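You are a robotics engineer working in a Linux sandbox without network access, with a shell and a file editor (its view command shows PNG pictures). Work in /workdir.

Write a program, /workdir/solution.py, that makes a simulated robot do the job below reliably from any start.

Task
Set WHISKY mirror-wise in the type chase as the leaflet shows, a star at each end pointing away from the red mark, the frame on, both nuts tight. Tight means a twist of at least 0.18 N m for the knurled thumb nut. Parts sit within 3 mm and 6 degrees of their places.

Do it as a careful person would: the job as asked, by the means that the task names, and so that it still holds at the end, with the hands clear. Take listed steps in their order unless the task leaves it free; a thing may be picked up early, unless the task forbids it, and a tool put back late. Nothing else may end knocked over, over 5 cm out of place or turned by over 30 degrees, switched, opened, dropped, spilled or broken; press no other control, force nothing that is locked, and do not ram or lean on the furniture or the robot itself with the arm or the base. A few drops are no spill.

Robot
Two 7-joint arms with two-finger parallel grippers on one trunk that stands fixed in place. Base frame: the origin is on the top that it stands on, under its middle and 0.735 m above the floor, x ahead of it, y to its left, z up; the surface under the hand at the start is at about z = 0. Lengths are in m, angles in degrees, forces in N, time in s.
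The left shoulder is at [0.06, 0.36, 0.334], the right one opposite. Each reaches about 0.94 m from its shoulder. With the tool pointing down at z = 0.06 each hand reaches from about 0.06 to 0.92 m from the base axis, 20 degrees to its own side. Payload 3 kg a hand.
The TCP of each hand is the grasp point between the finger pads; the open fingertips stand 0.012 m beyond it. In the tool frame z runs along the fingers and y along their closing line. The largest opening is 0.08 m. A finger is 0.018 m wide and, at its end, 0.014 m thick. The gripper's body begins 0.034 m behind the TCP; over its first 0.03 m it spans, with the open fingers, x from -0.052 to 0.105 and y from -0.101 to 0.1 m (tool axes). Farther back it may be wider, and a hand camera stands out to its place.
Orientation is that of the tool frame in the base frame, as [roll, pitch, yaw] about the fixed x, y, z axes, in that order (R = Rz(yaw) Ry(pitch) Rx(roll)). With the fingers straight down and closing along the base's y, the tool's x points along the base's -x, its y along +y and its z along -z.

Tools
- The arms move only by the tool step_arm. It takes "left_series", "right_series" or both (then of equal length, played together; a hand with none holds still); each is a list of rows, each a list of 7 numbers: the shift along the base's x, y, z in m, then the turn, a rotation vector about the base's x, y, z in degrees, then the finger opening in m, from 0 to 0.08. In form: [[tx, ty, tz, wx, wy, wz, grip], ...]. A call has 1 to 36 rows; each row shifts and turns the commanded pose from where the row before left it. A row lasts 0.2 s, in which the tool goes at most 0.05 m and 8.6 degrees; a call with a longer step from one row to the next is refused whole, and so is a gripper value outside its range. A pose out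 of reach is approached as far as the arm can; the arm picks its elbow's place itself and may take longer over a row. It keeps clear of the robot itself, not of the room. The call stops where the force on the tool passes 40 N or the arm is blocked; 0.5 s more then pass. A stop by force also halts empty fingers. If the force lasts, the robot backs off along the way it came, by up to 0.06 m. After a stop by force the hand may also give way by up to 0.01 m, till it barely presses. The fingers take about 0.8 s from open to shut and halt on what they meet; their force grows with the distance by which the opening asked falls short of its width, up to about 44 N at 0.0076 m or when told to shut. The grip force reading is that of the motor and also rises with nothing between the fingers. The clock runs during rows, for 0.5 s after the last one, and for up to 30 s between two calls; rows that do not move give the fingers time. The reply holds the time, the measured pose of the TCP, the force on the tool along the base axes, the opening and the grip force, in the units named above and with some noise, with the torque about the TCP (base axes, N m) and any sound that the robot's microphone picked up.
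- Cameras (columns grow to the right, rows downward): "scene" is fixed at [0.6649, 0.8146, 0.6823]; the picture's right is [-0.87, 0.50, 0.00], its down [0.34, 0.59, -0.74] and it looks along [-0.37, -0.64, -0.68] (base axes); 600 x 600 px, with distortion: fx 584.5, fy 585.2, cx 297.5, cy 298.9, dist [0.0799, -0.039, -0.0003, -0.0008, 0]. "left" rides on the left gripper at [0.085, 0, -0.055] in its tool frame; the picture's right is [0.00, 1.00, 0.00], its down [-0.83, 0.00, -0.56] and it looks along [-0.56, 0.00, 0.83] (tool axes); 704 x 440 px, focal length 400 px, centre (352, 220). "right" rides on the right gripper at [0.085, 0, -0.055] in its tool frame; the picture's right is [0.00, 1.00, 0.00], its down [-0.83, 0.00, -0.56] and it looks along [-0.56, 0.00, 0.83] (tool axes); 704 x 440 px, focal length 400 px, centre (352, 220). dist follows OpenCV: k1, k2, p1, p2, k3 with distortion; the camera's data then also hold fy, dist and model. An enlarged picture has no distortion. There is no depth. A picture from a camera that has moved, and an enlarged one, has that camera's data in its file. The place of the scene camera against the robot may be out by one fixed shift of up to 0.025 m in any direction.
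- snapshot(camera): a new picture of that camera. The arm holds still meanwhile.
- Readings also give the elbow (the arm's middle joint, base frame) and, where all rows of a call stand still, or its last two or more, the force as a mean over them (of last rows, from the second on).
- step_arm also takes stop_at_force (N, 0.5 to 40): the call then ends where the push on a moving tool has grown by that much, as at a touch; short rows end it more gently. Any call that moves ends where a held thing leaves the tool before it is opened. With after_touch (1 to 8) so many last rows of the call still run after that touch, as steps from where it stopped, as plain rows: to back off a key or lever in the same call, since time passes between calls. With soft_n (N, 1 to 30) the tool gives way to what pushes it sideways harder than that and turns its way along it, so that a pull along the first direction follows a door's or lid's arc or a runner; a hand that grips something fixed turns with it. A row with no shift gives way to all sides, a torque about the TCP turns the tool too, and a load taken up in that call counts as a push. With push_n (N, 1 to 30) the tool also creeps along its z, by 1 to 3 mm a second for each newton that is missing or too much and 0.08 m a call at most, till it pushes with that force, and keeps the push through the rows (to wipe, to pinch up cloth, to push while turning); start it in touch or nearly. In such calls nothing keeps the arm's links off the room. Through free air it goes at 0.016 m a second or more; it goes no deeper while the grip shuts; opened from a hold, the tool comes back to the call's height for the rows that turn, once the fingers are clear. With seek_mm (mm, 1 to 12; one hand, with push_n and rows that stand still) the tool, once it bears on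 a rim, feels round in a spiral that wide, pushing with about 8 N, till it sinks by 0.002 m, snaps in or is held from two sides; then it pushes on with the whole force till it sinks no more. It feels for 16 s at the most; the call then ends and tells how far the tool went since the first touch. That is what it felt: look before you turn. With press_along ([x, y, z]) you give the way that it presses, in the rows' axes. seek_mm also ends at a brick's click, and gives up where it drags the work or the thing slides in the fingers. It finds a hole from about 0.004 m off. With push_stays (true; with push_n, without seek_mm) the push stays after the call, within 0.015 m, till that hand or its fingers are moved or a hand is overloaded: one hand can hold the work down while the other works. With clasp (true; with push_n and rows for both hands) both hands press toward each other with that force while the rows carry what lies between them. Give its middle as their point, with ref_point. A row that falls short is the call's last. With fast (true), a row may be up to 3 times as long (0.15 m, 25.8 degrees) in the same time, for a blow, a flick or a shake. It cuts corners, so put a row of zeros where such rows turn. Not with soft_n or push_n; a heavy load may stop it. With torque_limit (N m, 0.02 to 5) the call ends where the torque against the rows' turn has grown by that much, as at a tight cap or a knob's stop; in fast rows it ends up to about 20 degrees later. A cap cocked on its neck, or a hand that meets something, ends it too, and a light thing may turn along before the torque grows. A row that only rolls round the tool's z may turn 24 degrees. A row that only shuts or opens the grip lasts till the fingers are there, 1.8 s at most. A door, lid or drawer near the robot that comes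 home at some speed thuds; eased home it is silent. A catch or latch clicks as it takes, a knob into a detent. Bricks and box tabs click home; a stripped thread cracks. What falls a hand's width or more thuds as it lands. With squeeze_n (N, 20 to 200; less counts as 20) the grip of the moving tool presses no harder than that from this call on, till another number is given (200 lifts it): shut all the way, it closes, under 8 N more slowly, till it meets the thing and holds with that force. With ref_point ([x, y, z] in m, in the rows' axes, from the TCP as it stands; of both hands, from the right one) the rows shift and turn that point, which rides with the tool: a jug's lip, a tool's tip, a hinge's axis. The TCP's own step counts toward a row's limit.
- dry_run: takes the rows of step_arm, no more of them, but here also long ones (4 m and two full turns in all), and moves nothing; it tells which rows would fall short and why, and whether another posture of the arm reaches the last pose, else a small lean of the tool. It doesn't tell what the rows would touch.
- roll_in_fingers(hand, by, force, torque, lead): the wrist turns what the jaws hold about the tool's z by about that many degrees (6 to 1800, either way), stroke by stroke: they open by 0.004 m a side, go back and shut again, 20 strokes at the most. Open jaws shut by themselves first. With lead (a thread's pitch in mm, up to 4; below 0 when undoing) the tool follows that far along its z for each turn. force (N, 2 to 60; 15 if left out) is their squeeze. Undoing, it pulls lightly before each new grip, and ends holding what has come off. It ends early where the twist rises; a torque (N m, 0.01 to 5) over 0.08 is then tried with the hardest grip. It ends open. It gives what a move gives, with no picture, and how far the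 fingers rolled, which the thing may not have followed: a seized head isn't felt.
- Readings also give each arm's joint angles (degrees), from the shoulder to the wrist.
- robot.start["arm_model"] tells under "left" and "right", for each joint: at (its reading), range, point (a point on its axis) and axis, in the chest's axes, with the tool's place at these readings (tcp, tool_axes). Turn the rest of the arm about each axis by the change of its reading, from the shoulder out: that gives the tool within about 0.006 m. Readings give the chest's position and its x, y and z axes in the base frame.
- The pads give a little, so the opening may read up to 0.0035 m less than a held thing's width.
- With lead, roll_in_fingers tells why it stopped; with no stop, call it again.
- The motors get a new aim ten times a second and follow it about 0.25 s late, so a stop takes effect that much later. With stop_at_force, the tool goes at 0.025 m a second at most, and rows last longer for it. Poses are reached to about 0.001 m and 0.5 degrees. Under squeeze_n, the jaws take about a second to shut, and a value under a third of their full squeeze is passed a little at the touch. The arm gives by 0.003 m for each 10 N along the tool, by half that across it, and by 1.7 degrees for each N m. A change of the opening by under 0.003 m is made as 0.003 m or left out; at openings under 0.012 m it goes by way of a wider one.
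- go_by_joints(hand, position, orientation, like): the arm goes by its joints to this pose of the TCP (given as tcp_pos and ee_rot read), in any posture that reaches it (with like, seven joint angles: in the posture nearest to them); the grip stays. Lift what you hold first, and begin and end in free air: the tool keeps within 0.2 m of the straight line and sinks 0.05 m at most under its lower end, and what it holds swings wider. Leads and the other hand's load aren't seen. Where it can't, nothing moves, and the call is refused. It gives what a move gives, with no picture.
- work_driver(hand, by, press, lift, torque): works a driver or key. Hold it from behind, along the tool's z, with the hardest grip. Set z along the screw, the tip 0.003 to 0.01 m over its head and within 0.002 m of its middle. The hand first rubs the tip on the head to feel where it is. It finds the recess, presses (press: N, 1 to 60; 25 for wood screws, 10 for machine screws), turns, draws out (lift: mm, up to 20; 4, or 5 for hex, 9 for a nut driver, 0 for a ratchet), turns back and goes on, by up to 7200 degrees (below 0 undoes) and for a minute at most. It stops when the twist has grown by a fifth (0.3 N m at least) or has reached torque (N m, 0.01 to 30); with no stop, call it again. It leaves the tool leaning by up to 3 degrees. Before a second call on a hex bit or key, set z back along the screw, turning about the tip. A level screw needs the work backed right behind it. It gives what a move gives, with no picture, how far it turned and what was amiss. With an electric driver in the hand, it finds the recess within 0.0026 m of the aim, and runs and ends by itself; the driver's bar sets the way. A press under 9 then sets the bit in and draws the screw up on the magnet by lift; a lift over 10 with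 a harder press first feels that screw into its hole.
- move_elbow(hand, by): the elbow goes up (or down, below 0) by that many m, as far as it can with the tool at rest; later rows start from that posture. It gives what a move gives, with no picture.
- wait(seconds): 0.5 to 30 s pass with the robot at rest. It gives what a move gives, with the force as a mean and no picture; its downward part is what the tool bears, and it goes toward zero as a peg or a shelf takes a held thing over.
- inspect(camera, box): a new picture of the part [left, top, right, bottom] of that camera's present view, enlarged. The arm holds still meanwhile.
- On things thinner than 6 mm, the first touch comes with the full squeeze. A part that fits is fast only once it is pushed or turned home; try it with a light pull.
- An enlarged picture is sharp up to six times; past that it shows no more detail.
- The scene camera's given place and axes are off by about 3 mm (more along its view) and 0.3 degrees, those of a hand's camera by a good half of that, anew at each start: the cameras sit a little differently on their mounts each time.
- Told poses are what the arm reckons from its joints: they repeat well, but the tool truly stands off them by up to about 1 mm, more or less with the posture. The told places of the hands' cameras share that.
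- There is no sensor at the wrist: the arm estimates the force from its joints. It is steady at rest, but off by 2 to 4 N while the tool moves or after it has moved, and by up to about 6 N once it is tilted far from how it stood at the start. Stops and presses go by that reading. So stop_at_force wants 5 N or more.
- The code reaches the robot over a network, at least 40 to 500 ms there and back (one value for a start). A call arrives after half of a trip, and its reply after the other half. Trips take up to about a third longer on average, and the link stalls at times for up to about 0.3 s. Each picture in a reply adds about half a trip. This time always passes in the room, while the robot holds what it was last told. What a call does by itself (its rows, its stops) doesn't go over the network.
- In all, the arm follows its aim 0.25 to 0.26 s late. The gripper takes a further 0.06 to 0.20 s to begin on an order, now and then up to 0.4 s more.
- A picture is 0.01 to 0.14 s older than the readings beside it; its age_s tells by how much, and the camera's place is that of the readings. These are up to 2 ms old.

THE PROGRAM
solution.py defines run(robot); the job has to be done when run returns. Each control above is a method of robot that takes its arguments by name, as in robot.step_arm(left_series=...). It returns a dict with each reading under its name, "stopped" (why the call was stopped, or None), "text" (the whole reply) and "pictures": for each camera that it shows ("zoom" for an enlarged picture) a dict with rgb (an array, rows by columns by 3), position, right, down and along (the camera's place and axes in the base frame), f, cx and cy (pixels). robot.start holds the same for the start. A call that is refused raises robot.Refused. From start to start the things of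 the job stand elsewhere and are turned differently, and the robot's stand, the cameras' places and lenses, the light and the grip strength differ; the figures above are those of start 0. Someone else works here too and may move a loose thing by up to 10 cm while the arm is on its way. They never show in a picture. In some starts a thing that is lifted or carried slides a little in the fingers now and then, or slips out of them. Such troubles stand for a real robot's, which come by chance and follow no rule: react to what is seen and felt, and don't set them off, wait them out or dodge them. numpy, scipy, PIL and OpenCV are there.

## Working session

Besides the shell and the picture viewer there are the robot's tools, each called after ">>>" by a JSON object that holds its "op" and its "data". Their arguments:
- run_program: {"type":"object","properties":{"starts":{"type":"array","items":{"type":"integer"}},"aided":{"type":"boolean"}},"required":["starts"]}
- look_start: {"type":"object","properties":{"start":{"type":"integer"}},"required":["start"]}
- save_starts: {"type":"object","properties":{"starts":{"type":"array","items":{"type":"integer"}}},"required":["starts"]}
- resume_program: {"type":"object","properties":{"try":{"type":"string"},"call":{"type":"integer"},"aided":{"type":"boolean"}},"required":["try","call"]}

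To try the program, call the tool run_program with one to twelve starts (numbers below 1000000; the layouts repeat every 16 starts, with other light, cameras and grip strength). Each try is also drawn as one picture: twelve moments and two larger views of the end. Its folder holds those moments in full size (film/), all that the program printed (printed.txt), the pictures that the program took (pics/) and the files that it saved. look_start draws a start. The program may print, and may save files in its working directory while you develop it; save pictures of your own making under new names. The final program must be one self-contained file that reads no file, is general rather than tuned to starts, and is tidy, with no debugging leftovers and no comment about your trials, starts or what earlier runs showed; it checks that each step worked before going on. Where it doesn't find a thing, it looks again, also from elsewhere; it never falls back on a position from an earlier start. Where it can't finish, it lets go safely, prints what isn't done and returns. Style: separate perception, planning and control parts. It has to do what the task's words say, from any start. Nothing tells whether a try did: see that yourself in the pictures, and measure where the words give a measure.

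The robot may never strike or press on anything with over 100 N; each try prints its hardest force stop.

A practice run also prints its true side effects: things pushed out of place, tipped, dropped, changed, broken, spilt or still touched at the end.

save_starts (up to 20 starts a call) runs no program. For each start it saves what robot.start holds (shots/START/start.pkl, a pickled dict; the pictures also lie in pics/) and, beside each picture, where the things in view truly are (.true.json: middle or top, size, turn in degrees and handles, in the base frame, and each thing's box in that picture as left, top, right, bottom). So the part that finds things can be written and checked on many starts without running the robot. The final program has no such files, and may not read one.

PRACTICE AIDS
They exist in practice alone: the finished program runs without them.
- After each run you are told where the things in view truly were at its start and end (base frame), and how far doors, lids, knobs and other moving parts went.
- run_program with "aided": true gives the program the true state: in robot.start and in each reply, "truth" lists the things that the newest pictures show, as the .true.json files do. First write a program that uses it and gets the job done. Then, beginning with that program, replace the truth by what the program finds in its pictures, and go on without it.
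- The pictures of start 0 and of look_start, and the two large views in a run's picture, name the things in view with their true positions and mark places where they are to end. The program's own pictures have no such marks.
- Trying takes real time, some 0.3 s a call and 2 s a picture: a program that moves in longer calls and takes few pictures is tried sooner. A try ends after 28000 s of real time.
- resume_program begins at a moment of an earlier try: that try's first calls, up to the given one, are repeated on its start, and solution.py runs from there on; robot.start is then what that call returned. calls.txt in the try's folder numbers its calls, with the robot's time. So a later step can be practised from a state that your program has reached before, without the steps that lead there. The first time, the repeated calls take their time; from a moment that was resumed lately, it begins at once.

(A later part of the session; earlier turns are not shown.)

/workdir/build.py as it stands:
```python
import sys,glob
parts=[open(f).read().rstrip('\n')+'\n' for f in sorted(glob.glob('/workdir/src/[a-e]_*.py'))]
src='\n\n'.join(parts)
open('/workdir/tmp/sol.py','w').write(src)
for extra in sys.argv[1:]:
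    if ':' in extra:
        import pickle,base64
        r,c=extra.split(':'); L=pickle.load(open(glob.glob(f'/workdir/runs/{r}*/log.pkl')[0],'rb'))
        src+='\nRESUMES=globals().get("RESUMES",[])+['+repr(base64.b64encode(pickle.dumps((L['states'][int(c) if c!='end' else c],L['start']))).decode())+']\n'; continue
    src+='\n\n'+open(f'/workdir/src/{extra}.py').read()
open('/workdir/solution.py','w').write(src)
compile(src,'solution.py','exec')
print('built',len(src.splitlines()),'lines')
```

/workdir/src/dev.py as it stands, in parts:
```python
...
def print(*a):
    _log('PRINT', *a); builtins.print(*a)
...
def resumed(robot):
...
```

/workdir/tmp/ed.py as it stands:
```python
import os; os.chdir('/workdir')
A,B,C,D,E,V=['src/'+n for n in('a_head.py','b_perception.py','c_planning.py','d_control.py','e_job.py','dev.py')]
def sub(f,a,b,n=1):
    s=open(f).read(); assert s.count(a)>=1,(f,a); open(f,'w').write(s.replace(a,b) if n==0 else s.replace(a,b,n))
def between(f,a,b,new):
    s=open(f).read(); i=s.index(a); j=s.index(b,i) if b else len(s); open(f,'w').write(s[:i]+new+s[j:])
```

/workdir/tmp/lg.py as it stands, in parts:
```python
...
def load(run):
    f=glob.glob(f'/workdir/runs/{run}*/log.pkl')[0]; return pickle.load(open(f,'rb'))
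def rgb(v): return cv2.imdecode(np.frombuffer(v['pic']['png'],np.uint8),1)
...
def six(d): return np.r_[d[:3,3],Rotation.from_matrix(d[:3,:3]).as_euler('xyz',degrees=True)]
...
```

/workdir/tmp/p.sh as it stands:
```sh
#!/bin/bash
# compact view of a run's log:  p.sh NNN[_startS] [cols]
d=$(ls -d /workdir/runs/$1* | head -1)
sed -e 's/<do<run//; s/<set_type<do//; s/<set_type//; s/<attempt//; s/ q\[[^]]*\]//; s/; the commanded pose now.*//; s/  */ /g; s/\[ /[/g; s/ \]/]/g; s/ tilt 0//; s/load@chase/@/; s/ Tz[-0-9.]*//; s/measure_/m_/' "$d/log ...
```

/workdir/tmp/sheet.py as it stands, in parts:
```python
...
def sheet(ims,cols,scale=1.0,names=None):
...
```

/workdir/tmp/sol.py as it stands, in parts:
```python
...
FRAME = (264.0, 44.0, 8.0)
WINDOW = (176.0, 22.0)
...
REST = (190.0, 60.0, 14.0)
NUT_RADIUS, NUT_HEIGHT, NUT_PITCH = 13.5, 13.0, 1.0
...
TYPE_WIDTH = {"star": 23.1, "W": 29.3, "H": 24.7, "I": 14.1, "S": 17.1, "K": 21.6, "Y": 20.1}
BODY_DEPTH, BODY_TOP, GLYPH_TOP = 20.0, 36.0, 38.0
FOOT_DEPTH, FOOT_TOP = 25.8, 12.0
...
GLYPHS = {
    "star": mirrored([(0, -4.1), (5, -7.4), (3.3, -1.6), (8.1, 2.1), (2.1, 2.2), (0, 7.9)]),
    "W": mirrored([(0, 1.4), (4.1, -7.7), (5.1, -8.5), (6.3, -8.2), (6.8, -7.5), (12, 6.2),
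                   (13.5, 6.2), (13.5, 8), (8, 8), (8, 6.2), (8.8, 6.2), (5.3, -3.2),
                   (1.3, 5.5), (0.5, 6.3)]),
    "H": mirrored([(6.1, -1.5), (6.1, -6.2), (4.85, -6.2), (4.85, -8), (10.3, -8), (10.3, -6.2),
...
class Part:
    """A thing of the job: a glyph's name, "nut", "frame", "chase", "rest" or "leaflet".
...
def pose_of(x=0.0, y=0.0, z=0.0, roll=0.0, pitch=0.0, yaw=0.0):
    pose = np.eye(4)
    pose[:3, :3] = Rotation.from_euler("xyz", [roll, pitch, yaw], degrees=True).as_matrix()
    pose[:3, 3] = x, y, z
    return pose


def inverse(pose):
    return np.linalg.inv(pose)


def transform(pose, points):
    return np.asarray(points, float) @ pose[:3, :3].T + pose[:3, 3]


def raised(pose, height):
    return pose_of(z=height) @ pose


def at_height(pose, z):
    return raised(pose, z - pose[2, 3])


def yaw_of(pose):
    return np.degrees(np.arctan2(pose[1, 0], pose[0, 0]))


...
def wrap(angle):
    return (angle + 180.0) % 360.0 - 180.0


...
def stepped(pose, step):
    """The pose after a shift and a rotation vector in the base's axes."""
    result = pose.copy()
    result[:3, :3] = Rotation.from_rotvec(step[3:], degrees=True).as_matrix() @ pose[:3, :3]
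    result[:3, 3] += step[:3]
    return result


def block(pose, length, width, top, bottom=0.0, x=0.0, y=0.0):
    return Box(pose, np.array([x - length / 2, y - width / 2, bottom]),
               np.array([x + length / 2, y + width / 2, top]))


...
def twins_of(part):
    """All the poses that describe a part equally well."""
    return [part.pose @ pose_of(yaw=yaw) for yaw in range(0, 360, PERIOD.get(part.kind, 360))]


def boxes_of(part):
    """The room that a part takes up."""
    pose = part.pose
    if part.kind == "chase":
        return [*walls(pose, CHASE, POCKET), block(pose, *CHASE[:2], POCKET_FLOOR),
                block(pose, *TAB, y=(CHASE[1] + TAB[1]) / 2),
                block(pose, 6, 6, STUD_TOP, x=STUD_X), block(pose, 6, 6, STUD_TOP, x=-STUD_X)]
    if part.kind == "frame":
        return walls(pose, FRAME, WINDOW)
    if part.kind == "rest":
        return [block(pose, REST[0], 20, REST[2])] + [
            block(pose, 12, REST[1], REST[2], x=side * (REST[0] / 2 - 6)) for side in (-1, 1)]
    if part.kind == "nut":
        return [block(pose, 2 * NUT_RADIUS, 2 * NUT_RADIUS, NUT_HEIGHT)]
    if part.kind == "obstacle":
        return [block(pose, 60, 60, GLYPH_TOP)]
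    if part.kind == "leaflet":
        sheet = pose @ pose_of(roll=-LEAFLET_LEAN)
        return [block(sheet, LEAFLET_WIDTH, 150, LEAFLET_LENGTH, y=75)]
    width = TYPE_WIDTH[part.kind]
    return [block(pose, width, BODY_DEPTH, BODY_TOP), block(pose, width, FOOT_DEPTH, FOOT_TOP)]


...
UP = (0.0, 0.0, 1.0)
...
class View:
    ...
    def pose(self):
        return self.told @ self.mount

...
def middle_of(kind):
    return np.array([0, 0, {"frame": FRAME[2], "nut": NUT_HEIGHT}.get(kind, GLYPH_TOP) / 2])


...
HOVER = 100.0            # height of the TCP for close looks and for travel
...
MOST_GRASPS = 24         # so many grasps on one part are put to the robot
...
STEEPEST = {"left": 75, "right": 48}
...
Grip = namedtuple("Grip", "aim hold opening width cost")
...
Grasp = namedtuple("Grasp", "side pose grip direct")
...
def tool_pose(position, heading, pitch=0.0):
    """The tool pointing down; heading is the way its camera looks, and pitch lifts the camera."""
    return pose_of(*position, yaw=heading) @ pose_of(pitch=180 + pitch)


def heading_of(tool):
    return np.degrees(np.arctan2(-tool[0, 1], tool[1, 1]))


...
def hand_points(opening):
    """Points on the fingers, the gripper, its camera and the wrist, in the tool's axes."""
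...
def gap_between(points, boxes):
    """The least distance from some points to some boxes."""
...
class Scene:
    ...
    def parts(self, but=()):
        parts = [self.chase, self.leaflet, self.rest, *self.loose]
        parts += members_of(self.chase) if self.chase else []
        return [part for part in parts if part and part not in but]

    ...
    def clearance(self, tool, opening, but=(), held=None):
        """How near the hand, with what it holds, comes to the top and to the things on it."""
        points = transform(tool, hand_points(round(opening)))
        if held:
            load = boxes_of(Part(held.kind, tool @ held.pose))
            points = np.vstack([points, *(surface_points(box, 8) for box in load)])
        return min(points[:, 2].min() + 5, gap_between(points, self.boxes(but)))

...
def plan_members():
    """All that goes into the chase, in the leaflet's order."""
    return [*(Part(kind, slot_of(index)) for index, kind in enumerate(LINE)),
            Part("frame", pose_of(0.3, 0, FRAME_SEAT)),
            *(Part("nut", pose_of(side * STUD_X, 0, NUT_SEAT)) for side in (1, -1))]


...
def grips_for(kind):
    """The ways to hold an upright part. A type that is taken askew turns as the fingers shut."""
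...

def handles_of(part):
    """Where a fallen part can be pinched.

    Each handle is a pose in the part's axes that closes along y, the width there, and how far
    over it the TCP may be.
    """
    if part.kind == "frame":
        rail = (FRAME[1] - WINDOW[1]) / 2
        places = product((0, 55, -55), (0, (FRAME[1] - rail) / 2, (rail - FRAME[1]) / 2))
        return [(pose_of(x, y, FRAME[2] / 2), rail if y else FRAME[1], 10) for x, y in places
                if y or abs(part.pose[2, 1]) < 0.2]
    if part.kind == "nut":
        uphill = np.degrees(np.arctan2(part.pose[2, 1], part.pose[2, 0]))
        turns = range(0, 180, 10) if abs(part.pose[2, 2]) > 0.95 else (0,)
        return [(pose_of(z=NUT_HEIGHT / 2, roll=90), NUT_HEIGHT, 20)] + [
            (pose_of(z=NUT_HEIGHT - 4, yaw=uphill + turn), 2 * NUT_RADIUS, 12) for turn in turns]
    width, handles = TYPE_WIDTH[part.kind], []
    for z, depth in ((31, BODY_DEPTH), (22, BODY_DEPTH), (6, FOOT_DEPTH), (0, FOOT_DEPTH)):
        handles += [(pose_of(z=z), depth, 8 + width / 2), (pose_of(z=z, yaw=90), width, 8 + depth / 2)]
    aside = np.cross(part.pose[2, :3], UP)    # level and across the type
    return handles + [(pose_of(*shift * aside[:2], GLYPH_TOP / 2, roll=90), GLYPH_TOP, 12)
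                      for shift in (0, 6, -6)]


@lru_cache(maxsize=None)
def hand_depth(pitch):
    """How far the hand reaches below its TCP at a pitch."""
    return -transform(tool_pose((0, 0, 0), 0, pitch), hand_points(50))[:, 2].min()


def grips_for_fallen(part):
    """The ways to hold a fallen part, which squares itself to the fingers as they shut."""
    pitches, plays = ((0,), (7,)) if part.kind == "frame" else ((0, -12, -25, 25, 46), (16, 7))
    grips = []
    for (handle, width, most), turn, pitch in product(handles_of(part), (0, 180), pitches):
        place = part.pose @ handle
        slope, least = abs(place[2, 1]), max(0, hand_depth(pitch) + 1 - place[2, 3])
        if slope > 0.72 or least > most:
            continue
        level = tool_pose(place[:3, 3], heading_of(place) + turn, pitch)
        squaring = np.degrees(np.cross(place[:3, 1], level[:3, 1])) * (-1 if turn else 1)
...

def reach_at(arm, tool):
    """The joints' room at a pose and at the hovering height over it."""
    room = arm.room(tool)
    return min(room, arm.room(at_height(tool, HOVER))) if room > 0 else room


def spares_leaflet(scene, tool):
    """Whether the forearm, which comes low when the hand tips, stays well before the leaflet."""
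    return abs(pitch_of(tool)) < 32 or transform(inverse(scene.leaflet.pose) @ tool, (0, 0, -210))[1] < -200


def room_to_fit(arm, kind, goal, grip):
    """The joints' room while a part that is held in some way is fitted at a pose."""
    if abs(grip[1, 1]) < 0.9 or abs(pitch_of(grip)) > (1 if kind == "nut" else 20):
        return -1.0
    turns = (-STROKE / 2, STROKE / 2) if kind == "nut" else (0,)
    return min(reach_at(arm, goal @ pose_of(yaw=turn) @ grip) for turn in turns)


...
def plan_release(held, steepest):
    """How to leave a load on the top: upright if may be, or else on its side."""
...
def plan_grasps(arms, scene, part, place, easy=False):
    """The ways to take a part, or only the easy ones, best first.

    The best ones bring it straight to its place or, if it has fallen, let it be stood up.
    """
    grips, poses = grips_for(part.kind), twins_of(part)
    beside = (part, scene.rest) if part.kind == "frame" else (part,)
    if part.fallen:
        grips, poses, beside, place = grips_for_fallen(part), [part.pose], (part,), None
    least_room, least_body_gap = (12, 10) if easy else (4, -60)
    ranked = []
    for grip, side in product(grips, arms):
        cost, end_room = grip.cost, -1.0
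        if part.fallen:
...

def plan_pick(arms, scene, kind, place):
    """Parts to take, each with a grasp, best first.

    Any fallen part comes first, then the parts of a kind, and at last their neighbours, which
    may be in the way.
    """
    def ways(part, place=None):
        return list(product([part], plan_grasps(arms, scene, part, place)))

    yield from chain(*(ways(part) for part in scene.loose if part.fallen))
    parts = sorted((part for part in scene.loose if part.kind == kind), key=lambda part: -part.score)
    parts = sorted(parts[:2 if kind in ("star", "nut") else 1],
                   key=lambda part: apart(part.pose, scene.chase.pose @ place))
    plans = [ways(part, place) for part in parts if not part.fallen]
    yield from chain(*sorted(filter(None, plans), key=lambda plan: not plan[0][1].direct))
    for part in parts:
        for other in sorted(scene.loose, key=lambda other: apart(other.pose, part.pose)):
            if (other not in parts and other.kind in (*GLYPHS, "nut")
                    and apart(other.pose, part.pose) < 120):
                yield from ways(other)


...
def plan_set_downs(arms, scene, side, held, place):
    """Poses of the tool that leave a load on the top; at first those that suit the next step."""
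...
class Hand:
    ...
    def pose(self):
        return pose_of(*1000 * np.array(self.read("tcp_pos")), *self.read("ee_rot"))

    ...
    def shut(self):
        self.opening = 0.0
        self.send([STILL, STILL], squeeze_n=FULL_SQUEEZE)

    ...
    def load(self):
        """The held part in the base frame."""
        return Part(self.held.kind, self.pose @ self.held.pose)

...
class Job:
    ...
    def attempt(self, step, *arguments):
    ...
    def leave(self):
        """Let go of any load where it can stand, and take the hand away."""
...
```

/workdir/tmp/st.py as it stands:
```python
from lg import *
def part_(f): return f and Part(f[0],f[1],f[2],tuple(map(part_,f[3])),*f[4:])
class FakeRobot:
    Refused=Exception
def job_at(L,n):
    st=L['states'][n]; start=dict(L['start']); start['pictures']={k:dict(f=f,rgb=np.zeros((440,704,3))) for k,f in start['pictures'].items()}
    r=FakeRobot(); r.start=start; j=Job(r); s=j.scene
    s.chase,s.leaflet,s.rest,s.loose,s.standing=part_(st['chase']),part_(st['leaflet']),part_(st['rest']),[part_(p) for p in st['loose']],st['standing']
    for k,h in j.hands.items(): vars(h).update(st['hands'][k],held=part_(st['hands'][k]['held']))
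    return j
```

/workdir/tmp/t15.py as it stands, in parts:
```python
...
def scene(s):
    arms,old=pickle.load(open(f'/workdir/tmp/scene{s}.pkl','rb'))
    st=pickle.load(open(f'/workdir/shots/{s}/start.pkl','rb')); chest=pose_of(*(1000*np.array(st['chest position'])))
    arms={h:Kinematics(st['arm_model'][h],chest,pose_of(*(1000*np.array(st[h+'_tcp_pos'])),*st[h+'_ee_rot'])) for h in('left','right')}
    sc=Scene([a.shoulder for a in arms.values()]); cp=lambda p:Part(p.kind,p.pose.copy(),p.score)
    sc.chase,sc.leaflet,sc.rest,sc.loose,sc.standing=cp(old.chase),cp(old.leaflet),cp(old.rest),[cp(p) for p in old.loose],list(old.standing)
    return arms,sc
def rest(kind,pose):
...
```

>>> {"op": "run_program", "data": {"starts": [0,1,14,15], "aided": true}}

```text
start 0: the program ran to its end; ended at 1576 s after 850 calls; force stops 0; side effects: none; picture: runs/038_start0/film.png
truly, at the start (base frame, m): steel type chase middle [0.4, 0.236, 0.022], turned -135.0 degrees; brass star type middle [0.216, 0.296, 0.019], turned -71.0 degrees; brass letter k type middle [0.464, 0.443, 0.019], turned 121.0 degrees; brass letter s type middle [0.276, 0.395, 0.019], turned -97.0 degrees; brass letter i type middle [0.388, 0.353, 0.019], turned -64.0 degrees; brass letter h type middle [0.256, 0.22, 0.019], turned 142.0 degrees; brass letter w type middle [0.305, 0.305, 0.019], turned 180.0 degrees; brass star type middle [0.423, 0.412, 0.019], turned -149.0 degrees; orange clamp frame middle [0.493, 0.205, 0.018], turned -135.0 degrees; knurled thumb nut middle [0.314, 0.041, 0.007], turned -155.0 degrees; knurled thumb nut middle [0.209, 0.161, 0.007], turned 80.0 degrees; strap stamp leaflet middle [0.595, 0.035, 0.133], turned -142.0 degrees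; frame rest middle [0.493, 0.205, 0.007], turned -135.0 degrees
truly, at the end (base frame, m): steel type chase middle [0.397, 0.237, 0.022], turned -135.0 degrees; brass star type middle [0.336, 0.192, 0.029], turned -135.0 degrees; brass letter y type middle [0.427, 0.281, 0.029], turned -135.0 degrees; brass letter k type middle [0.412, 0.267, 0.029], turned -135.0 degrees; brass letter s type middle [0.398, 0.253, 0.029], turned -135.0 degrees; brass letter i type middle [0.387, 0.242, 0.029], turned 45.0 degrees; brass letter h type middle [0.374, 0.229, 0.029], turned -135.0 degrees; brass letter w type middle [0.355, 0.21, 0.029], turned -135.0 degrees; brass star type middle [0.443, 0.298, 0.029], turned -136.0 degrees; orange clamp frame middle [0.39, 0.245, 0.026], turned -135.0 degrees; knurled thumb nut middle [0.47, 0.324, 0.037], turned 160.0 degrees; knurled thumb nut middle [0.309, 0.165, 0.037], turned -167.0 degrees
Setback: forced place W.
Setback: forced chase K.
Setback: the K is not where it was.
Setback: forced top Y.
Setback: forced place frame.
Setback: forced top nut.
Done: the line is set, the frame is on and both nuts are tight.

start 1: the program ran to its end; ended at 921 s after 581 calls; force stops 0; side effects: none; picture: runs/038_start1/film.png
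truly, at the start (base frame, m): steel type chase middle [0.466, 0.295, 0.022], turned -135.0 degrees; brass star type middle [0.276, 0.34, 0.019], turned -99.0 degrees; brass letter y type middle [0.29, 0.236, 0.019], turned -129.0 degrees; brass letter k type middle [0.66, 0.487, 0.019], turned -132.0 degrees; brass letter s type middle [0.381, 0.332, 0.019], turned 126.0 degrees; brass letter i type middle [0.485, 0.523, 0.019], turned 15.0 degrees; brass letter h type middle [0.285, 0.177, 0.019], turned -56.0 degrees; brass letter w type middle [0.405, 0.398, 0.019], turned -29.0 degrees; brass star type middle [0.5, 0.438, 0.019], turned 162.0 degrees; orange clamp frame middle [0.604, 0.272, 0.018], turned -136.0 degrees; knurled thumb nut middle [0.352, 0.174, 0.007], turned -46.0 degrees; knurled thumb nut middle [0.356, 0.109, 0.007], turned -162.0 degrees; strap stamp leaflet middle [0.701, 0.123, 0.133], turned -131.0 degrees; small carton of rivets middle [0.543, -0.178, 0.025], turned -131.0 degrees; small carton of burrs middle [0.488, -0.234, 0.033], turned -136.0 degrees; frame rest middle [0.604, 0.272, 0.007], turned -136.0 degrees
truly, at the end (base frame, m): steel type chase middle [0.465, 0.295, 0.022], turned -135.0 degrees; brass star type middle [0.405, 0.249, 0.03], turned -135.0 degrees; brass letter y type middle [0.495, 0.34, 0.03], turned -135.0 degrees; brass letter k type middle [0.48, 0.325, 0.03], turned -135.0 degrees; brass letter s type middle [0.466, 0.311, 0.03], turned 44.0 degrees; brass letter i type middle [0.456, 0.3, 0.03], turned -135.0 degrees; brass letter h type middle [0.442, 0.287, 0.03], turned 45.0 degrees; brass letter w type middle [0.423, 0.267, 0.03], turned -135.0 degrees; brass star type middle [0.51, 0.355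, 0.03], turned -135.0 degrees; orange clamp frame middle [0.496, 0.267, 0.011], turned 45.0 degrees; knurled thumb nut middle [0.352, 0.174, 0.007], turned -46.0 degrees; knurled thumb nut middle [0.356, 0.109, 0.007], turned -162.0 degrees
Setback: forced place H.
Setback: forced chase S.
Setback: forced top Y.
Setback: forced way frame.
Setback: no frame was found that a hand can take.
Setback: no frame was found that a hand can take.
Setback: no frame was found that a hand can take.
Setback: no frame was found that a hand can take.
Setback: no frame was found that a hand can take.
Setback: no frame was found that a hand can take.
Unfinished: too many setbacks; not done: fitting part 9 (frame), fitting part 10 (nut), tightening part 10, fitting part 11 (nut), tightening part 11.

start 14: the program ran to its end; ended at 1031 s after 667 calls; force stops 0; side effects: none; picture: runs/038_start14/film.png
truly, at the start (base frame, m): steel type chase middle [0.358, 0.187, 0.022], turned -132.0 degrees; brass star type middle [0.189, 0.172, 0.019], turned -109.0 degrees; brass letter y type middle [0.248, 0.2, 0.019], turned -136.0 degrees; brass letter k type middle [0.466, 0.374, 0.019], turned 15.0 degrees; brass letter s type middle [0.186, 0.092, 0.019], turned -28.0 degrees; brass letter i type middle [0.299, 0.278, 0.019], turned 7.0 degrees; brass letter h type middle [0.096, 0.135, 0.019], turned 62.0 degrees; brass star type middle [0.403, 0.409, 0.019], turned 41.0 degrees; orange clamp frame middle [0.533, 0.19, 0.018], turned -127.0 degrees; knurled thumb nut middle [0.302, -0.051, 0.007], turned -139.0 degrees; knurled thumb nut middle [0.369, -0.034, 0.007], turned 166.0 degrees; strap stamp leaflet middle [0.611, 0.0, 0.133], turned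 -135.0 degrees; frame rest middle [0.533, 0.19, 0.007], turned -127.0 degrees; small carton of rivets middle [0.437, -0.284, 0.025], turned -131.0 degrees
truly, at the end (base frame, m): steel type chase middle [0.358, 0.187, 0.022], turned -132.0 degrees; brass star type middle [0.3, 0.139, 0.03], turned -132.0 degrees; brass letter y type middle [0.385, 0.233, 0.03], turned -132.0 degrees; brass letter k type middle [0.371, 0.218, 0.03], turned -132.0 degrees; brass letter s type middle [0.358, 0.204, 0.03], turned 48.0 degrees; brass letter i type middle [0.348, 0.192, 0.03], turned -132.0 degrees; brass letter h type middle [0.335, 0.178, 0.03], turned 48.0 degrees; brass letter w type middle [0.317, 0.158, 0.03], turned -132.0 degrees; brass star type middle [0.4, 0.249, 0.03], turned -132.0 degrees; orange clamp frame middle [0.427, 0.142, 0.004], turned 57.0 degrees; knurled thumb nut middle [0.302, -0.051, 0.007], turned -139.0 degrees; knurled thumb nut middle [0.369, -0.034, 0.007], turned 166.0 degrees
Setback: forced place W.
Setback: forced chase Y.
Setback: forced top star.
Setback: forced way frame.
Setback: no frame was found that a hand can take.
Setback: no frame was found that a hand can take.
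Setback: no frame was found that a hand can take.
Setback: no frame was found that a hand can take.
Setback: no frame was found that a hand can take.
Setback: no frame was found that a hand can take.
Unfinished: too many setbacks; not done: fitting part 9 (frame), fitting part 10 (nut), tightening part 10, fitting part 11 (nut), tightening part 11.

start 15: the program ran to its end; ended at 904 s after 633 calls; force stops 1, the hardest at 40 N; side effects: none; picture: runs/038_start15/film.png
truly, at the start (base frame, m): steel type chase middle [0.413, 0.268, 0.022], turned -137.0 degrees; brass star type middle [0.246, 0.394, 0.019], turned -18.0 degrees; brass letter y type middle [0.246, 0.239, 0.019], turned 56.0 degrees; brass letter k type middle [0.428, 0.573, 0.019], turned -162.0 degrees; brass letter s type middle [0.303, 0.301, 0.019], turned -32.0 degrees; brass letter i type middle [0.305, 0.377, 0.019], turned 134.0 degrees; brass letter h type middle [0.234, 0.126, 0.019], turned 7.0 degrees; brass letter w type middle [0.355, 0.355, 0.019], turned 4.0 degrees; brass star type middle [0.344, 0.49, 0.019], turned -21.0 degrees; orange clamp frame middle [0.507, 0.224, 0.018], turned -138.0 degrees; knurled thumb nut middle [0.407, 0.079, 0.007], turned -120.0 degrees; knurled thumb nut middle [0.305, 0.095, 0.007], turned 177.0 degrees; strap stamp leaflet middle [0.636, 0.063, 0.133], turned -143.0 degrees; frame rest middle [0.507, 0.224, 0.007], turned -138.0 degrees; small carton of burrs middle [0.417, -0.304, 0.033], turned -136.0 degrees
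truly, at the end (base frame, m): steel type chase middle [0.413, 0.268, 0.022], turned -137.0 degrees; brass star type middle [0.351, 0.225, 0.03], turned -137.0 degrees; brass letter y type middle [0.443, 0.312, 0.03], turned -137.0 degrees; brass letter k type middle [0.429, 0.298, 0.03], turned -137.0 degrees; brass letter s type middle [0.415, 0.284, 0.03], turned 43.0 degrees; brass letter i type middle [0.403, 0.274, 0.03], turned -137.0 degrees; brass letter h type middle [0.389, 0.26, 0.03], turned -137.0 degrees; brass letter w type middle [0.37, 0.243, 0.03], turned -137.0 degrees; brass star type middle [0.46, 0.327, 0.03], turned -136.0 degrees; orange clamp frame middle [0.43, 0.227, 0.011], turned -137.0 degrees; knurled thumb nut middle [0.407, 0.079, 0.007], turned -120.0 degrees; knurled thumb nut middle [0.305, 0.095, 0.007], turned 177.0 degrees
Setback: forced chase H.
Setback: forced top I.
Setback: forced place K.
Setback: forced way frame.
Setback: no frame was found that a hand can take.
Setback: no frame was found that a hand can take.
Setback: no frame was found that a hand can take.
Setback: no frame was found that a hand can take.
Setback: no frame was found that a hand can take.
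Setback: no frame was found that a hand can take.
Unfinished: too many setbacks; not done: fitting part 9 (frame), fitting part 10 (nut), tightening part 10, fitting part 11 (nut), tightening part 11.
```

```bash
cd /workdir; for s in 1 14 15; do echo == $s; tmp/p.sh 038_start$s 200 | grep -A28 'FORCED way' | grep -v 'follow<go_by\|seen nut\|seen leaf' | head -14; done; tmp/p.sh 038_start15 260 | grep -B3 -A3 '40 N\|passed\|blocked' | head -20
cat > tmp/t14.py <<'EOF'
from st import *
ims=[]
for r in sys.argv[1:]:
    L=load(r); j=job_at(L,'end'); s=j.scene
    p=[p for p in s.loose if p.kind=='frame'][0]
    print(r,p.fallen,six(inverse(s.chase.pose)@p.pose),'rest',six(inverse(s.chase.pose)@s.rest.pose))
    for g in (grips_for_fallen(p) if p.fallen else grips_for('frame')):
        t=p.pose@g.aim
        if g.cost<70: print('  ',(inverse(s.chase.pose)@t)[:3,3],round(heading_of(t)),round(g.opening),round(g.cost),[round(reach_at(a,t)) for a in j.arms.values()],[round(s.clearance(t,g.opening,but=[q for q in s.parts() if q.kind not in k]+[p]),1) for k in(['chase'],['rest'],['leaflet'])],round(s.clearance(t,g.opening,but=[p]),1)) if abs(wrap(heading_of(t)-yaw_of(s.chase.pose)))>90 else 0
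    v=[i for i,v in enumerate(L['views']) if 'survey' in v['who']][-2]
    ims.append(np.ascontiguousarray(rgb(L['views'][v])[::-1,::-1,::-1][0:600,300:1100]))
cv2.imwrite('tmp/o.png',sheet(ims,3,0.7,sys.argv[1:]))
EOF
python3 tmp/t14.py 038_start1 038_start14 038_start15
```

```text
== 1
FORCED way frame [([496.0, 267.0, 11.0], 19)]
PRINT Setback: forced way frame.
#428 738s l open<recover n1 [504.1 287. 100.] h-135.0 p-0.1 F[-0.7, 0.5, 0.6] w71.5 
 fit92 chase confirm<locate_fixtures<survey move [0.88 0.51 0. -0. -0. -0.06] support [0.52 0.58 0.51 0.59 0.51 0.57] truth 0.6 1.8 0.0 yaw -0.2
 fit93 frame confirm<find_in_place<locate_fixtures move [0.95 -1.72 -0. 0. -0. 0.54] support [0.38 0.19 0.29 0.25 0.31 0.11] truth -4.0 52.7 22.5 yaw 0.4 tilt 19
 fit94 frame find_frame<take_stock<survey move [-1.12 -3.38 -0. 0. -0. -0.24] support [0.19 0.33 0.19 0.43 0.17 0.33] truth -2.6 -2.8 14.0 yaw -0.2 tilt 19
 fit95 frame find_frame<take_stock<survey move [-0.12 -2.23 -0. 0. 0. -0.19] support [0.29 0.38 0.23 0.32 0.17 0.37] truth -1.6 -1.7 -0.0 yaw -0.2 tilt 19
 seen chase 0.87 [458.02 301.09 0. -0. -0. -135.17] truth 0.6 1.8 0.0 yaw -0.2
 seen frame FALLEN 0.70 [494.67 265.74 7.42 18.81 0.07 44.88] truth -1.8 0.1 7.4 yaw -0.1 tilt 19
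 fit96 chase m_chase<check_line<set_frame move [-0.48 -0.54 -0.51 0. -0. 0.04] support [0.57 0.62 0.7 0.56 0.79 0.64] truth 0.1 1.2 -0.5 yaw -0.1
 fit97 star m_member<check_line<set_frame move [-0.19 0. 0. -0. 0. -0.04] support [0.64 0.91 0.56 0.89 0.62 0.41] truth 1.1 0.2 -0.5 yaw -0.2
 fit98 W m_member<check_line<set_frame move [-0.1 -0.01 0. -0. 0. 0.2] support [0.44 0.75 0.43 0.72 0.46 0.4] truth 0.6 0.3 -0.5 yaw -0.0
 fit99 H m_member<check_line<set_frame move [1.01 0. 0. 0. 0. 0.3] support [0.36 0.81 0.37 0.8 0.35 0.36] truth -1.1 -0.7 -0.5 yaw -0.0
 fit100 I m_member<check_line<set_frame move [-0.05 -0.07 0. -0. 0. 0.05] support [0.32 0.67 0.32 0.62 0.33 0.11] truth 1.0 0.4 -0.5 yaw -1.1
== 14
FORCED way frame [([427.0, 142.0, 4.0], 180)]
PRINT Setback: forced way frame.
#502 843s l open<recover n1 [389.2 196.4 99.4] h-132.0 p-0.2 F[0.1, -0.6, -1.9] w71.7 
 fit103 chase confirm<locate_fixtures<survey move [0.05 0.52 0. -0. 0. 0.02] support [0.61 0.76 0.56 0.74 0.61 0.78] truth -0.7 1.1 0.0 yaw -0.1
 fit104 frame confirm<find_in_place<locate_fixtures move [-2.73 1.26 -0. 0. -0. -0.17] support [0.4 0.3 0.4 0.33 0.4 0.19] truth 4.6 90.5 22.5 yaw -9.3 tilt 180
 fit105 frame find_frame<take_stock<survey move [3.73 0.04 -0. 0. -0. -0.6] support [0.27 0.53 0.36 0.51 0.25 0.44] truth 6.0 2.7 14.0 yaw -0.6 tilt 180
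 fit106 frame find_frame<take_stock<survey move [-1.49 -3.94 0. 0. 0. -0.43] support [0.85 0.8 0.81 0.79 0.81 0.8] truth 0.7 -1.2 0.0 yaw -0.4 tilt 180
 seen chase 0.88 [351.07 194.15 0. -0. 0. -132.08] truth -0.7 1.1 0.0 yaw -0.1
 seen frame 0.83 [428.44 141.95 0. 0. 0. 56.57] truth 0.7 -1.2 0.0 yaw -0.4 tilt 180
 fit107 chase m_chase<check_line<set_frame move [-0.19 -1.12 -0.08 0. 0. 0.01] support [0.7 0.85 0.75 0.74 0.77 0.85] truth -0.9 -0.0 -0.1 yaw -0.1
 fit108 star m_member<check_line<set_frame move [0.55 0.1 0. 0. 0. -0.68] support [0.47 0.75 0.51 0.7 0.33 0.28] truth 0.1 -0.2 -0.1 yaw -0.7
 fit109 W m_member<check_line<set_frame move [0.46 0.01 0. 0. -0. 0.17] support [0.35 0.55 0.36 0.52 0.33 0.33] truth -0.4 -0.1 -0.1 yaw -0.1
 fit110 H m_member<check_line<set_frame move [0.41 0.03 0. -0. -0. -0.01] support [0.3 0.66 0.32 0.66 0.27 0.26] truth 0.3 -0.3 -0.1 yaw -0.0
 fit111 I m_member<check_line<set_frame move [0.17 -0.21 0. -0. -0. -0.55] support [0.24 0.55 0.25 0.52 0.23 0.08] truth -0.6 -0.3 -0.1 yaw 0.3
== 15
FORCED way frame [([430.0, 227.0, 11.0], 19)]
PRINT Setback: forced way frame.
#481 743s l open<recover n1 [447.6 241.3 99.4] h-136.4 p-0.1 F[-2.7, -0.4, -0.8] w71.7 
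 fit97 chase confirm<locate_fixtures<survey move [-0.77 -0.2 0. -0. 0. -0.22] support [0.49 0.54 0.45 0.52 0.47 0.53] truth -0.8 -0.7 0.0 yaw 0.3
 fit98 frame confirm<find_in_place<locate_fixtures move [-0.46 -0.14 -0. -0. -0. 0.13] support [0.34 0.26 0.23 0.26 0.21 0.19] truth -16.5 -53.4 22.5 yaw 0.4 tilt 19
 fit99 frame find_frame<take_stock<survey move [0.44 -1.95 -0. -0. -0. 1.33] support [0.27 0.4 0.21 0.44 0.19 0.4] truth -1.4 0.0 14.0 yaw 0.3 tilt 19
 fit100 frame find_frame<take_stock<survey move [-0.39 -3.37 0. 0. -0. 1.44] support [0.29 0.4 0.21 0.47 0.17 0.4] truth -0.5 1.4 0.0 yaw 0.4 tilt 19
 seen chase 0.86 [405.6 277.1 0. 0. 0. -136.7] truth -0.8 -0.7 0.0 yaw 0.3
 seen frame FALLEN 0.63 [429.25 228.8 7.14 18.52 -0.14 43.49] truth -0.7 -1.8 7.1 yaw 0.5 tilt 19
 fit101 chase m_chase<check_line<set_frame move [0.68 -0.03 -0.01 0. -0. 0.25] support [0.58 0.73 0.64 0.68 0.73 0.75] truth -0.1 -0.7 -0.0 yaw 0.5
 fit102 star m_member<check_line<set_frame move [-0.03 0.07 0. 0. 0. 0.04] support [0.54 0.64 0.49 0.67 0.53 0.3] truth 0.3 -0.1 -0.0 yaw 0.7
 fit103 W m_member<check_line<set_frame move [-0.06 0.02 0. -0. 0. -0.07] support [0.45 0.61 0.45 0.59 0.45 0.35] truth 0.4 -0.1 -0.0 yaw 0.1
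 fit104 H m_member<check_line<set_frame move [-0.2 0.11 0. 0. 0. -0.01] support [0.37 0.61 0.39 0.62 0.34 0.25] truth -1.0 -0.5 -0.0 yaw 0.7
 fit105 I m_member<check_line<set_frame move [-0.35 0.1 0. -0. 0. -0.45] support [0.3 0.55 0.32 0.48 0.26 0.12] truth -0.4 -0.3 -0.0 yaw 0.1
#128 214s l follow<take<take_any n4 [394.9 295.1 69.9] h-137.0 p-0.1 F[-0.6, -1.5, 1.8] w36.4 
#129 216s l feel_to<take<take_any n7 [394.6 295.2 45.4] h-137.0 p-0.0 F[0.1, -0.5, 2.6] w36.4 
#130 217s l shut<take<take_any n2 [394.6 295.2 45.3] h-137.0 p-0.0 F[0.1, -0.7, 2.6] w25.3 
#131 218s l lift<take<take_any n6 [394.4 295.5 47.] h-137.0 p0.0 F[-1.0, -1.5, -1.0] w19.9 @ [-4.38 -20.82 25. -0. 0.73 -0.44] stopped in row 2 (left hand): the force on the tool passed its limit at 40 N (the readings are from after the stop); the commanded po
#132 220s l lift<set_down<fetch n6 [394.1 295.5 100.1] h-137.0 p-0.0 F[-0.5, -1.6, -1.8] w19.9 @ [-4.17 -20.99 78.1 0.1 0.73 -0.44] 
 fit27 H m_load<set_down<fetch move [0.64 -0.36 -1.93 -0. -1.45 0.] support [0.84 0.78 0.86 0.65 0.78 0.4] truth -0.1 -0.6 1.2 yaw -0.0
#135 226s l follow<go_by<travel n22 [379.9 363.4 100.1] h0.4 p1.1 F[-0.4, -0.2, -2.1] w19.9 @ [-39.93 -79.92 76.16 -0. 0.38 136.96] 
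038_start1 False [ -13.25   93.07   -0.      0.      0.   -171.41] rest [-118.64  136.56   -0.     -0.      0.   -175.31]
   [ 8.5  96.36 14.  ] 57 62 0 [21, 60] [np.float64(0.0), np.float64(1.0), np.float64(1.0)] 0.0
038_start14 False [ -13.25   93.07   -0.      0.      0.   -171.41] rest [-118.64  136.56   -0.     -0.      0.   -175.31]
   [ 8.5  96.36 14.  ] 57 62 0 [21, 60] [np.float64(0.0), np.float64(1.0), np.float64(1.0)] 0.0
038_start15 True [ 15.61  51.08   6.74  18.46   0.01 179.95] rest [-36.66 109.17  -0.     0.     0.   179.06]
   [15.6  36.7  15.76] 43 20 36 [36, 47] [np.float64(0.0), np.float64(0.0), np.float64(0.0)] 0.0
   [15.6  36.7  20.76] 43 20 47 [37, 48] [np.float64(0.0), np.float64(0.0), np.float64(0.0)] 0.0
   [15.6  36.7  25.76] 43 20 58 [38, 48] [np.float64(0.0), np.float64(0.0), np.float64(0.0)] 0.0
   [15.63 68.   13.  ] 43 20 52 [39, 48] [np.float64(0.0), np.float64(0.0), np.float64(0.0)] 0.0
   [-39.4   36.74  15.75] 43 20 57 [39, 37] [np.float64(0.0), np.float64(0.0), np.float64(0.0)] 0.0
   [-39.4   36.74  20.75] 43 20 67 [40, 38] [np.float64(0.0), np.float64(0.0), np.float64(0.0)] 0.0
   [70.6  36.65 15.77] 43 20 57 [34, 54] [np.float64(0.0), np.float64(0.0), np.float64(0.0)] 0.0
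   [70.6  36.65 20.77] 43 20 67 [35, 55] [np.float64(0.0), np.float64(0.0), np.float64(0.0)] 0.0
```

View /workdir/tmp/o.png

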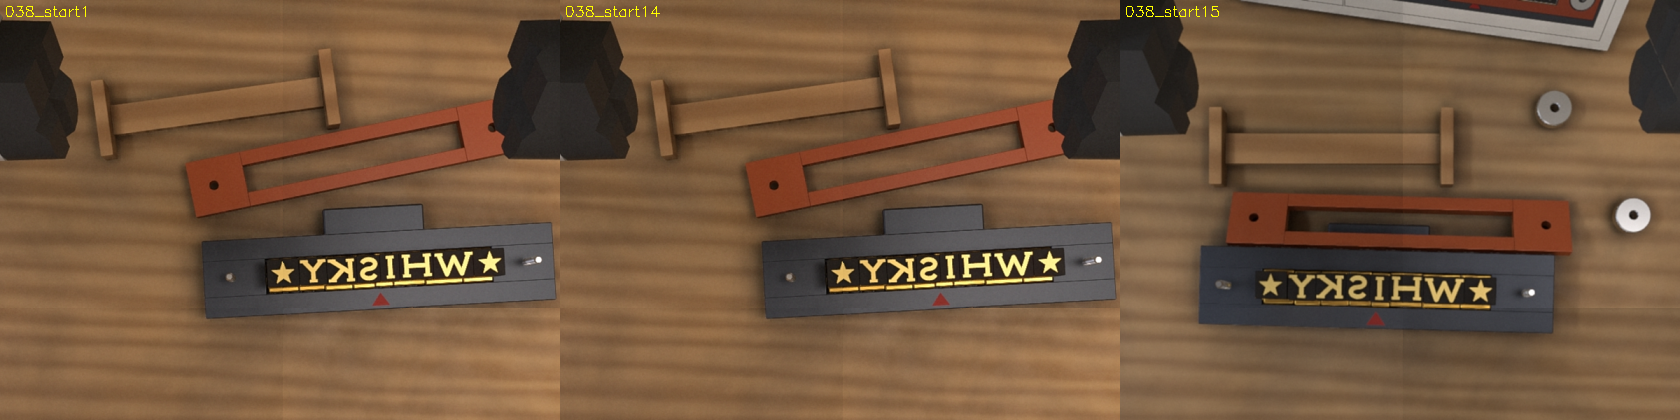

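```bash
cd /workdir; cat > tmp/e3.py <<'EOF'
from ed import *
between(C,'def handles_of(','def reach_at(','''def handles_of(part):
    """Where a fallen part can be pinched.

    Each handle is a pose in the part's axes that closes along y, the width there, and how far
    over it the TCP may be.
    """
    if part.kind == "frame":
        rail = (FRAME[1] - WINDOW[1]) / 2
        places = product((0, 30, -30, 65, -65), (0, (FRAME[1] - rail) / 2, (rail - FRAME[1]) / 2))
        return [(pose_of(x, y, FRAME[2] / 2), rail if y else FRAME[1], 11.5) for x, y in places
                if y or abs(part.pose[2, 1]) < 0.2]
    if part.kind == "nut":
        uphill = np.degrees(np.arctan2(part.pose[2, 1], part.pose[2, 0]))
        turns = range(0, 180, 10) if abs(part.pose[2, 2]) > 0.95 else (0,)
        return [(pose_of(z=NUT_HEIGHT / 2, roll=90), NUT_HEIGHT, 20)] + [
            (pose_of(z=NUT_HEIGHT - 4, yaw=uphill + turn), 2 * NUT_RADIUS, 12) for turn in turns]
    width, handles = TYPE_WIDTH[part.kind], []
    for z, depth in ((31, BODY_DEPTH), (22, BODY_DEPTH), (6, FOOT_DEPTH), (0, FOOT_DEPTH)):
        handles += [(pose_of(z=z), depth, 8 + width / 2), (pose_of(z=z, yaw=90), width, 8 + depth / 2)]
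    aside = np.cross(part.pose[2, :3], UP)    # level and across the type
    return handles + [(pose_of(*shift * aside[:2], GLYPH_TOP / 2, roll=90), GLYPH_TOP, 12)
                      for shift in (0, 6, -6)]


@lru_cache(maxsize=None)
def hand_depth(pitch, roll=0, opening=50):
    """How far a tipped hand reaches below its TCP."""
    tool = tool_pose((0, 0, 0), 0, pitch) @ pose_of(roll=roll)
    return -transform(tool, hand_points(opening))[:, 2].min()


def grips_for_fallen(part):
    """Ways to hold a part only to move it. It squares itself to the fingers as they shut."""
    tips, plays = list(product((0, -12, -25, 25, 46), [0])), (16, 7)
    if part.kind == "frame":
        tips, plays = list(product([0], (0, 5, -5, 10, -10))), (6,)
    own = boxes_of(Part(part.kind, np.eye(4))) if part.kind in GLYPHS else []
    grips = []
    for (handle, width, most), turn, (pitch, roll) in product(handles_of(part), (0, 180), tips):
        place = part.pose @ handle @ pose_of(yaw=turn)
        tool = tool_pose(place[:3, 3], heading_of(place), pitch) @ pose_of(roll=roll)
        squaring = np.cross(place[:3, 1], tool[:3, 1])
        slope = np.linalg.norm(squaring)
        least = max(0, hand_depth(pitch, roll, round(width + 8)) + 1 - place[2, 3])
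        if slope > 0.72 or least > most:
            continue
        squared = stepped(place, np.r_[0, 0, 0, np.degrees(squaring)]) @ inverse(place) @ part.pose
        for rise in np.linspace(least, most, 2 + int((most - least) / 6)):
            aim, hold = (inverse(pose) @ raised(tool, rise) for pose in (part.pose, squared))
            if gap_between(transform(hold, hand_points(round(width + 2))), own) > 0.2:
                off_middle = np.linalg.norm(hold[:3, 3] - middle_of(part.kind))
                cost = 16 + abs(pitch) / 3 + abs(roll) + 60 * slope + 2 * rise + off_middle / 2
                grips += [Grip(aim, hold, width + play + 0.5 * width * slope, width, cost - play)
                          for play in plays]
    return grips


''')
between(C,'''    grips, poses = grips_for(part.kind), twins_of(part)''','def plan_pick(','''    ways = [] if part.fallen else [(grip, twins_of(part), place) for grip in grips_for(part.kind)]
    if part.fallen or part.kind == "frame" and not easy:
        ways += [(grip, [part.pose], None) for grip in grips_for_fallen(part)]
    on_rest = part.kind == "frame" and not part.fallen and part.pose[2, 3] > REST[2] / 2
    beside = (part, scene.rest) if on_rest else (part,)
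    least_room, least_body_gap = (12, 10) if easy else (4, -60)
    ranked = []
    for (grip, poses, goal), side in product(ways, arms):
        cost, end_room = grip.cost, -1.0
        if part.fallen:
            cost += 3 * plan_release(Part(part.kind, inverse(grip.hold)), STEEPEST[side]).cost
        if easy and cost > (100 if part.fallen else 1):
            continue
        if goal is not None:
            end_room = room_to_fit(arms[side], part.kind, scene.chase.pose @ goal, grip.hold)
        for pose in poses:
            tool = pose @ grip.aim
            room = reach_at(arms[side], tool)
            if room < least_room or part.fallen and not spares_leaflet(scene, tool):
                continue
            gap = min(scene.clearance(at_height(tool, z), grip.opening, but=beside)
                      for z in np.linspace(tool[2, 3], HOVER, 3))
            body_gap = min(scene.body_gap(tool), scene.body_gap(at_height(tool, HOVER)))
            if gap < 1.5 or body_gap < least_body_gap:
                continue
            worth = min(room, 30) / 2 + 3 * min(gap, 12) - cost
            worth += (30 if part.fallen else 8) * (side == "left")
            worth += min(body_gap, 20) + (4 * body_gap - 100) * (body_gap < 0)
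            worth += (end_room > 15) * (100 + min(end_room, 30) / 2)
            ranked.append((worth, Grasp(side, pose, grip, end_room > 15)))
    return [grasp for _, grasp in sorted(ranked, key=lambda pair: -pair[0])[:MOST_GRASPS]]


''')
sub(A,'''    return [block(pose, width, BODY_DEPTH, BODY_TOP), block''','''    return [block(pose, width, BODY_DEPTH, BODY_TOP), block''')
sub('tmp/lg.py',"f=glob.glob(f'/workdir/runs/{run}*/log.pkl')[0]","f=sorted(glob.glob(f'/workdir/runs/{run}*/log.pkl'))[0]")
EOF
(cd tmp; python3 e3.py); python3 build.py
cat > tmp/t14.py <<'EOF'
from st import *
import time
for r in sys.argv[1:]:
    L=load(r); j=job_at(L,'end'); s=j.scene
    p=[p for p in s.loose if p.kind=='frame'][0]; t0=time.time()
    print(r,p.fallen,six(inverse(s.chase.pose)@p.pose),'rest',six(inverse(s.chase.pose)@s.rest.pose))
    G=plan_grasps(j.arms,s,p,plan_members()[8].pose); print(len(G),round(time.time()-t0,1))
    for g in G[:4]:
        t=g.pose@g.grip.aim
        print('  ',g.side,g.direct,six(inverse(s.chase.pose)@t),round(g.grip.opening),round(g.grip.cost),round(s.clearance(t,g.grip.opening,but=[p]),1),six(g.grip.hold))
    if G:
        s.loose.remove(p); g=G[0]; h=Part('frame',inverse(g.grip.hold)); t=next(plan_set_downs(j.arms,s,g.side,h,plan_members()[8].pose)); print('  set',six(inverse(s.chase.pose)@t@h.pose),round(time.time()-t0,1))
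EOF
python3 tmp/t14.py 038_start1 038_start14 038_start15
```

```text
built 2145 lines
038_start1 True [ -0.59  51.28   7.25  19.09   0.03 179.99] rest [-79.18 124.39   0.    -0.    -0.   178.87]
24 4.3
   left False [  64.42   68.18   17.17 -175.     -0.    179.98] 18 87 8.2 [-65.01 -15.47  15.45 179.86  -0.04  -0.  ]
   left False [ 64.42  68.18  17.17 175.     0.    -0.02] 18 87 8.2 [ -65.01  -15.47   15.45 -179.86    0.04 -180.  ]
   left False [-65.58  68.19  17.1  175.     0.    -0.02] 18 86 8.1 [  64.99  -15.47   15.45 -179.86    0.04 -180.  ]
   left False [ -65.58   68.19   17.1  -175.     -0.    179.98] 18 86 8.1 [ 64.99 -15.47  15.45 179.86  -0.04  -0.  ]
  set [  40.   -119.99    0.14    0.14    0.04   -0.07] 4.6
038_start14 False [ -13.25   93.07   -0.      0.      0.   -171.41] rest [-118.64  136.56   -0.     -0.      0.   -175.31]
24 2.5
   left False [  13.94  113.87   15.5  -175.      0.   -171.41] 17 61 6.6 [ -30.    -15.5    15.46 -179.99    0.     -0.  ]
   left False [  16.41   97.55   15.5  -180.      0.   -171.41] 50 49 2.5 [-30.    0.   15.5 180.    0.   -0. ]
   left False [  13.94  113.87   15.   -175.      0.   -171.41] 17 60 6.1 [ -30.    -15.54   14.96 -179.99    0.     -0.  ]
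   left False [  13.94  113.87   15.5  -180.      0.   -171.41] 17 51 2.6 [-30.  -16.5  15.5 180.    0.   -0. ]
  set [ 200.    -40.      0.     -0.01    0.   -114.07] 2.6
038_start15 True [ 15.61  51.08   6.74  18.46   0.01 179.95] rest [-36.66 109.17  -0.     0.     0.   179.06]
12 3.6
   left False [ 80.63  67.94  16.82 175.    -0.    -0.05] 18 86 7.9 [ -65.    -15.47   15.45 -179.88    0.01 -180.  ]
   left False [  80.63   67.94   16.82 -175.      0.    179.95] 18 86 7.9 [-65.   -15.47  15.45 179.88  -0.01   0.  ]
   left False [ 80.63  67.94  15.   175.    -0.    -0.05] 18 82 6.0 [ -65.    -15.64   13.64 -179.88    0.01 -180.  ]
   left False [  80.63   67.94   15.   -175.      0.    179.95] 18 82 6.0 [-65.   -15.64  13.64 179.88  -0.01   0.  ]
  set [ -40.   -119.99    0.07    0.12    0.01    7.53] 3.9
```

```bash
cd /workdir; cat > tmp/e4.py <<'EOF'
from ed import *
sub(C,'''    ways = [] if part.fallen else [(grip, twins_of(part), place) for grip in grips_for(part.kind)]
    if part.fallen or part.kind == "frame" and not easy:
        ways += [(grip, [part.pose], None) for grip in grips_for_fallen(part)]
    on_rest = part.kind == "frame" and not part.fallen and part.pose[2, 3] > REST[2] / 2
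''','''    on_rest = part.kind == "frame" and not part.fallen and part.pose[2, 3] > REST[2] / 2
    ways = [] if part.fallen else [(grip, twins_of(part), place) for grip in grips_for(part.kind)]
    if part.fallen or part.kind == "frame" and not (on_rest or easy):
        ways += [(grip, [part.pose], None) for grip in grips_for_fallen(part)]
''')
sub('build.py',"glob.glob(f'/workdir/runs/{r}*/log.pkl')[0]","sorted(glob.glob(f'/workdir/runs/{r}*/log.pkl'))[0]")
EOF
(cd tmp; python3 e4.py); cp src/x1.py src/x_drop.py
cat > src/x2.py <<'EOF'
def experiment(robot):
    job=resumed(robot)
    job.attempt(job.recover); job.attempt(job.fit,9); job.leave()
EOF
python3 build.py dev 038_start1:428 038_start14:502 038_start15:481 x2; sed -n '426,429p' runs/038_start1/calls.txt | cut -c1-150
```

```text
built 2282 lines
426 736.7 s step_arm
427 736.9 s snapshot
428 738.1 s step_arm
429 738.3 s dry_run
```

>>> {"op": "resume_program", "data": {"try": "038_start1", "call": 428, "aided": true}}

```text
start 1: the program ran to its end; ended at 893 s after 93 calls; force stops 0; side effects: none; picture: runs/039_start1/film.png
truly, at the start (base frame, m): steel type chase middle [0.466, 0.295, 0.022], turned -135.0 degrees; brass star type middle [0.276, 0.34, 0.019], turned -99.0 degrees; brass letter y type middle [0.29, 0.236, 0.019], turned -129.0 degrees; brass letter k type middle [0.66, 0.487, 0.019], turned -132.0 degrees; brass letter s type middle [0.381, 0.332, 0.019], turned 126.0 degrees; brass letter i type middle [0.485, 0.523, 0.019], turned 15.0 degrees; brass letter h type middle [0.285, 0.177, 0.019], turned -56.0 degrees; brass letter w type middle [0.405, 0.398, 0.019], turned -29.0 degrees; brass star type middle [0.5, 0.438, 0.019], turned 162.0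 degrees; orange clamp frame middle [0.604, 0.272, 0.018], turned -136.0 degrees; knurled thumb nut middle [0.352, 0.174, 0.007], turned -46.0 degrees; knurled thumb nut middle [0.356, 0.109, 0.007], turned -162.0 degrees; strap stamp leaflet middle [0.701, 0.123, 0.133], turned -131.0 degrees; small carton of rivets middle [0.543, -0.178, 0.025], turned -131.0 degrees; small carton of burrs middle [0.488, -0.234, 0.033], turned -136.0 degrees; frame rest middle [0.604, 0.272, 0.007], turned -136.0 degrees
truly, at the end (base frame, m): steel type chase middle [0.465, 0.295, 0.022], turned -135.0 degrees; brass star type middle [0.404, 0.249, 0.03], turned -135.0 degrees; brass letter y type middle [0.495, 0.34, 0.03], turned -135.0 degrees; brass letter k type middle [0.48, 0.326, 0.03], turned -135.0 degrees; brass letter s type middle [0.466, 0.312, 0.03], turned 44.0 degrees; brass letter i type middle [0.455, 0.3, 0.03], turned -136.0 degrees; brass letter h type middle [0.441, 0.287, 0.03], turned 45.0 degrees; brass letter w type middle [0.423, 0.268, 0.03], turned -135.0 degrees; brass star type middle [0.51, 0.355, 0.03], turned -135.0 degrees; orange clamp frame middle [0.458, 0.303, 0.027], turned -135.0 degrees; knurled thumb nut middle [0.352, 0.174, 0.007], turned -46.0 degrees; knurled thumb nut middle [0.356, 0.109, 0.007], turned -162.0 degrees
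```

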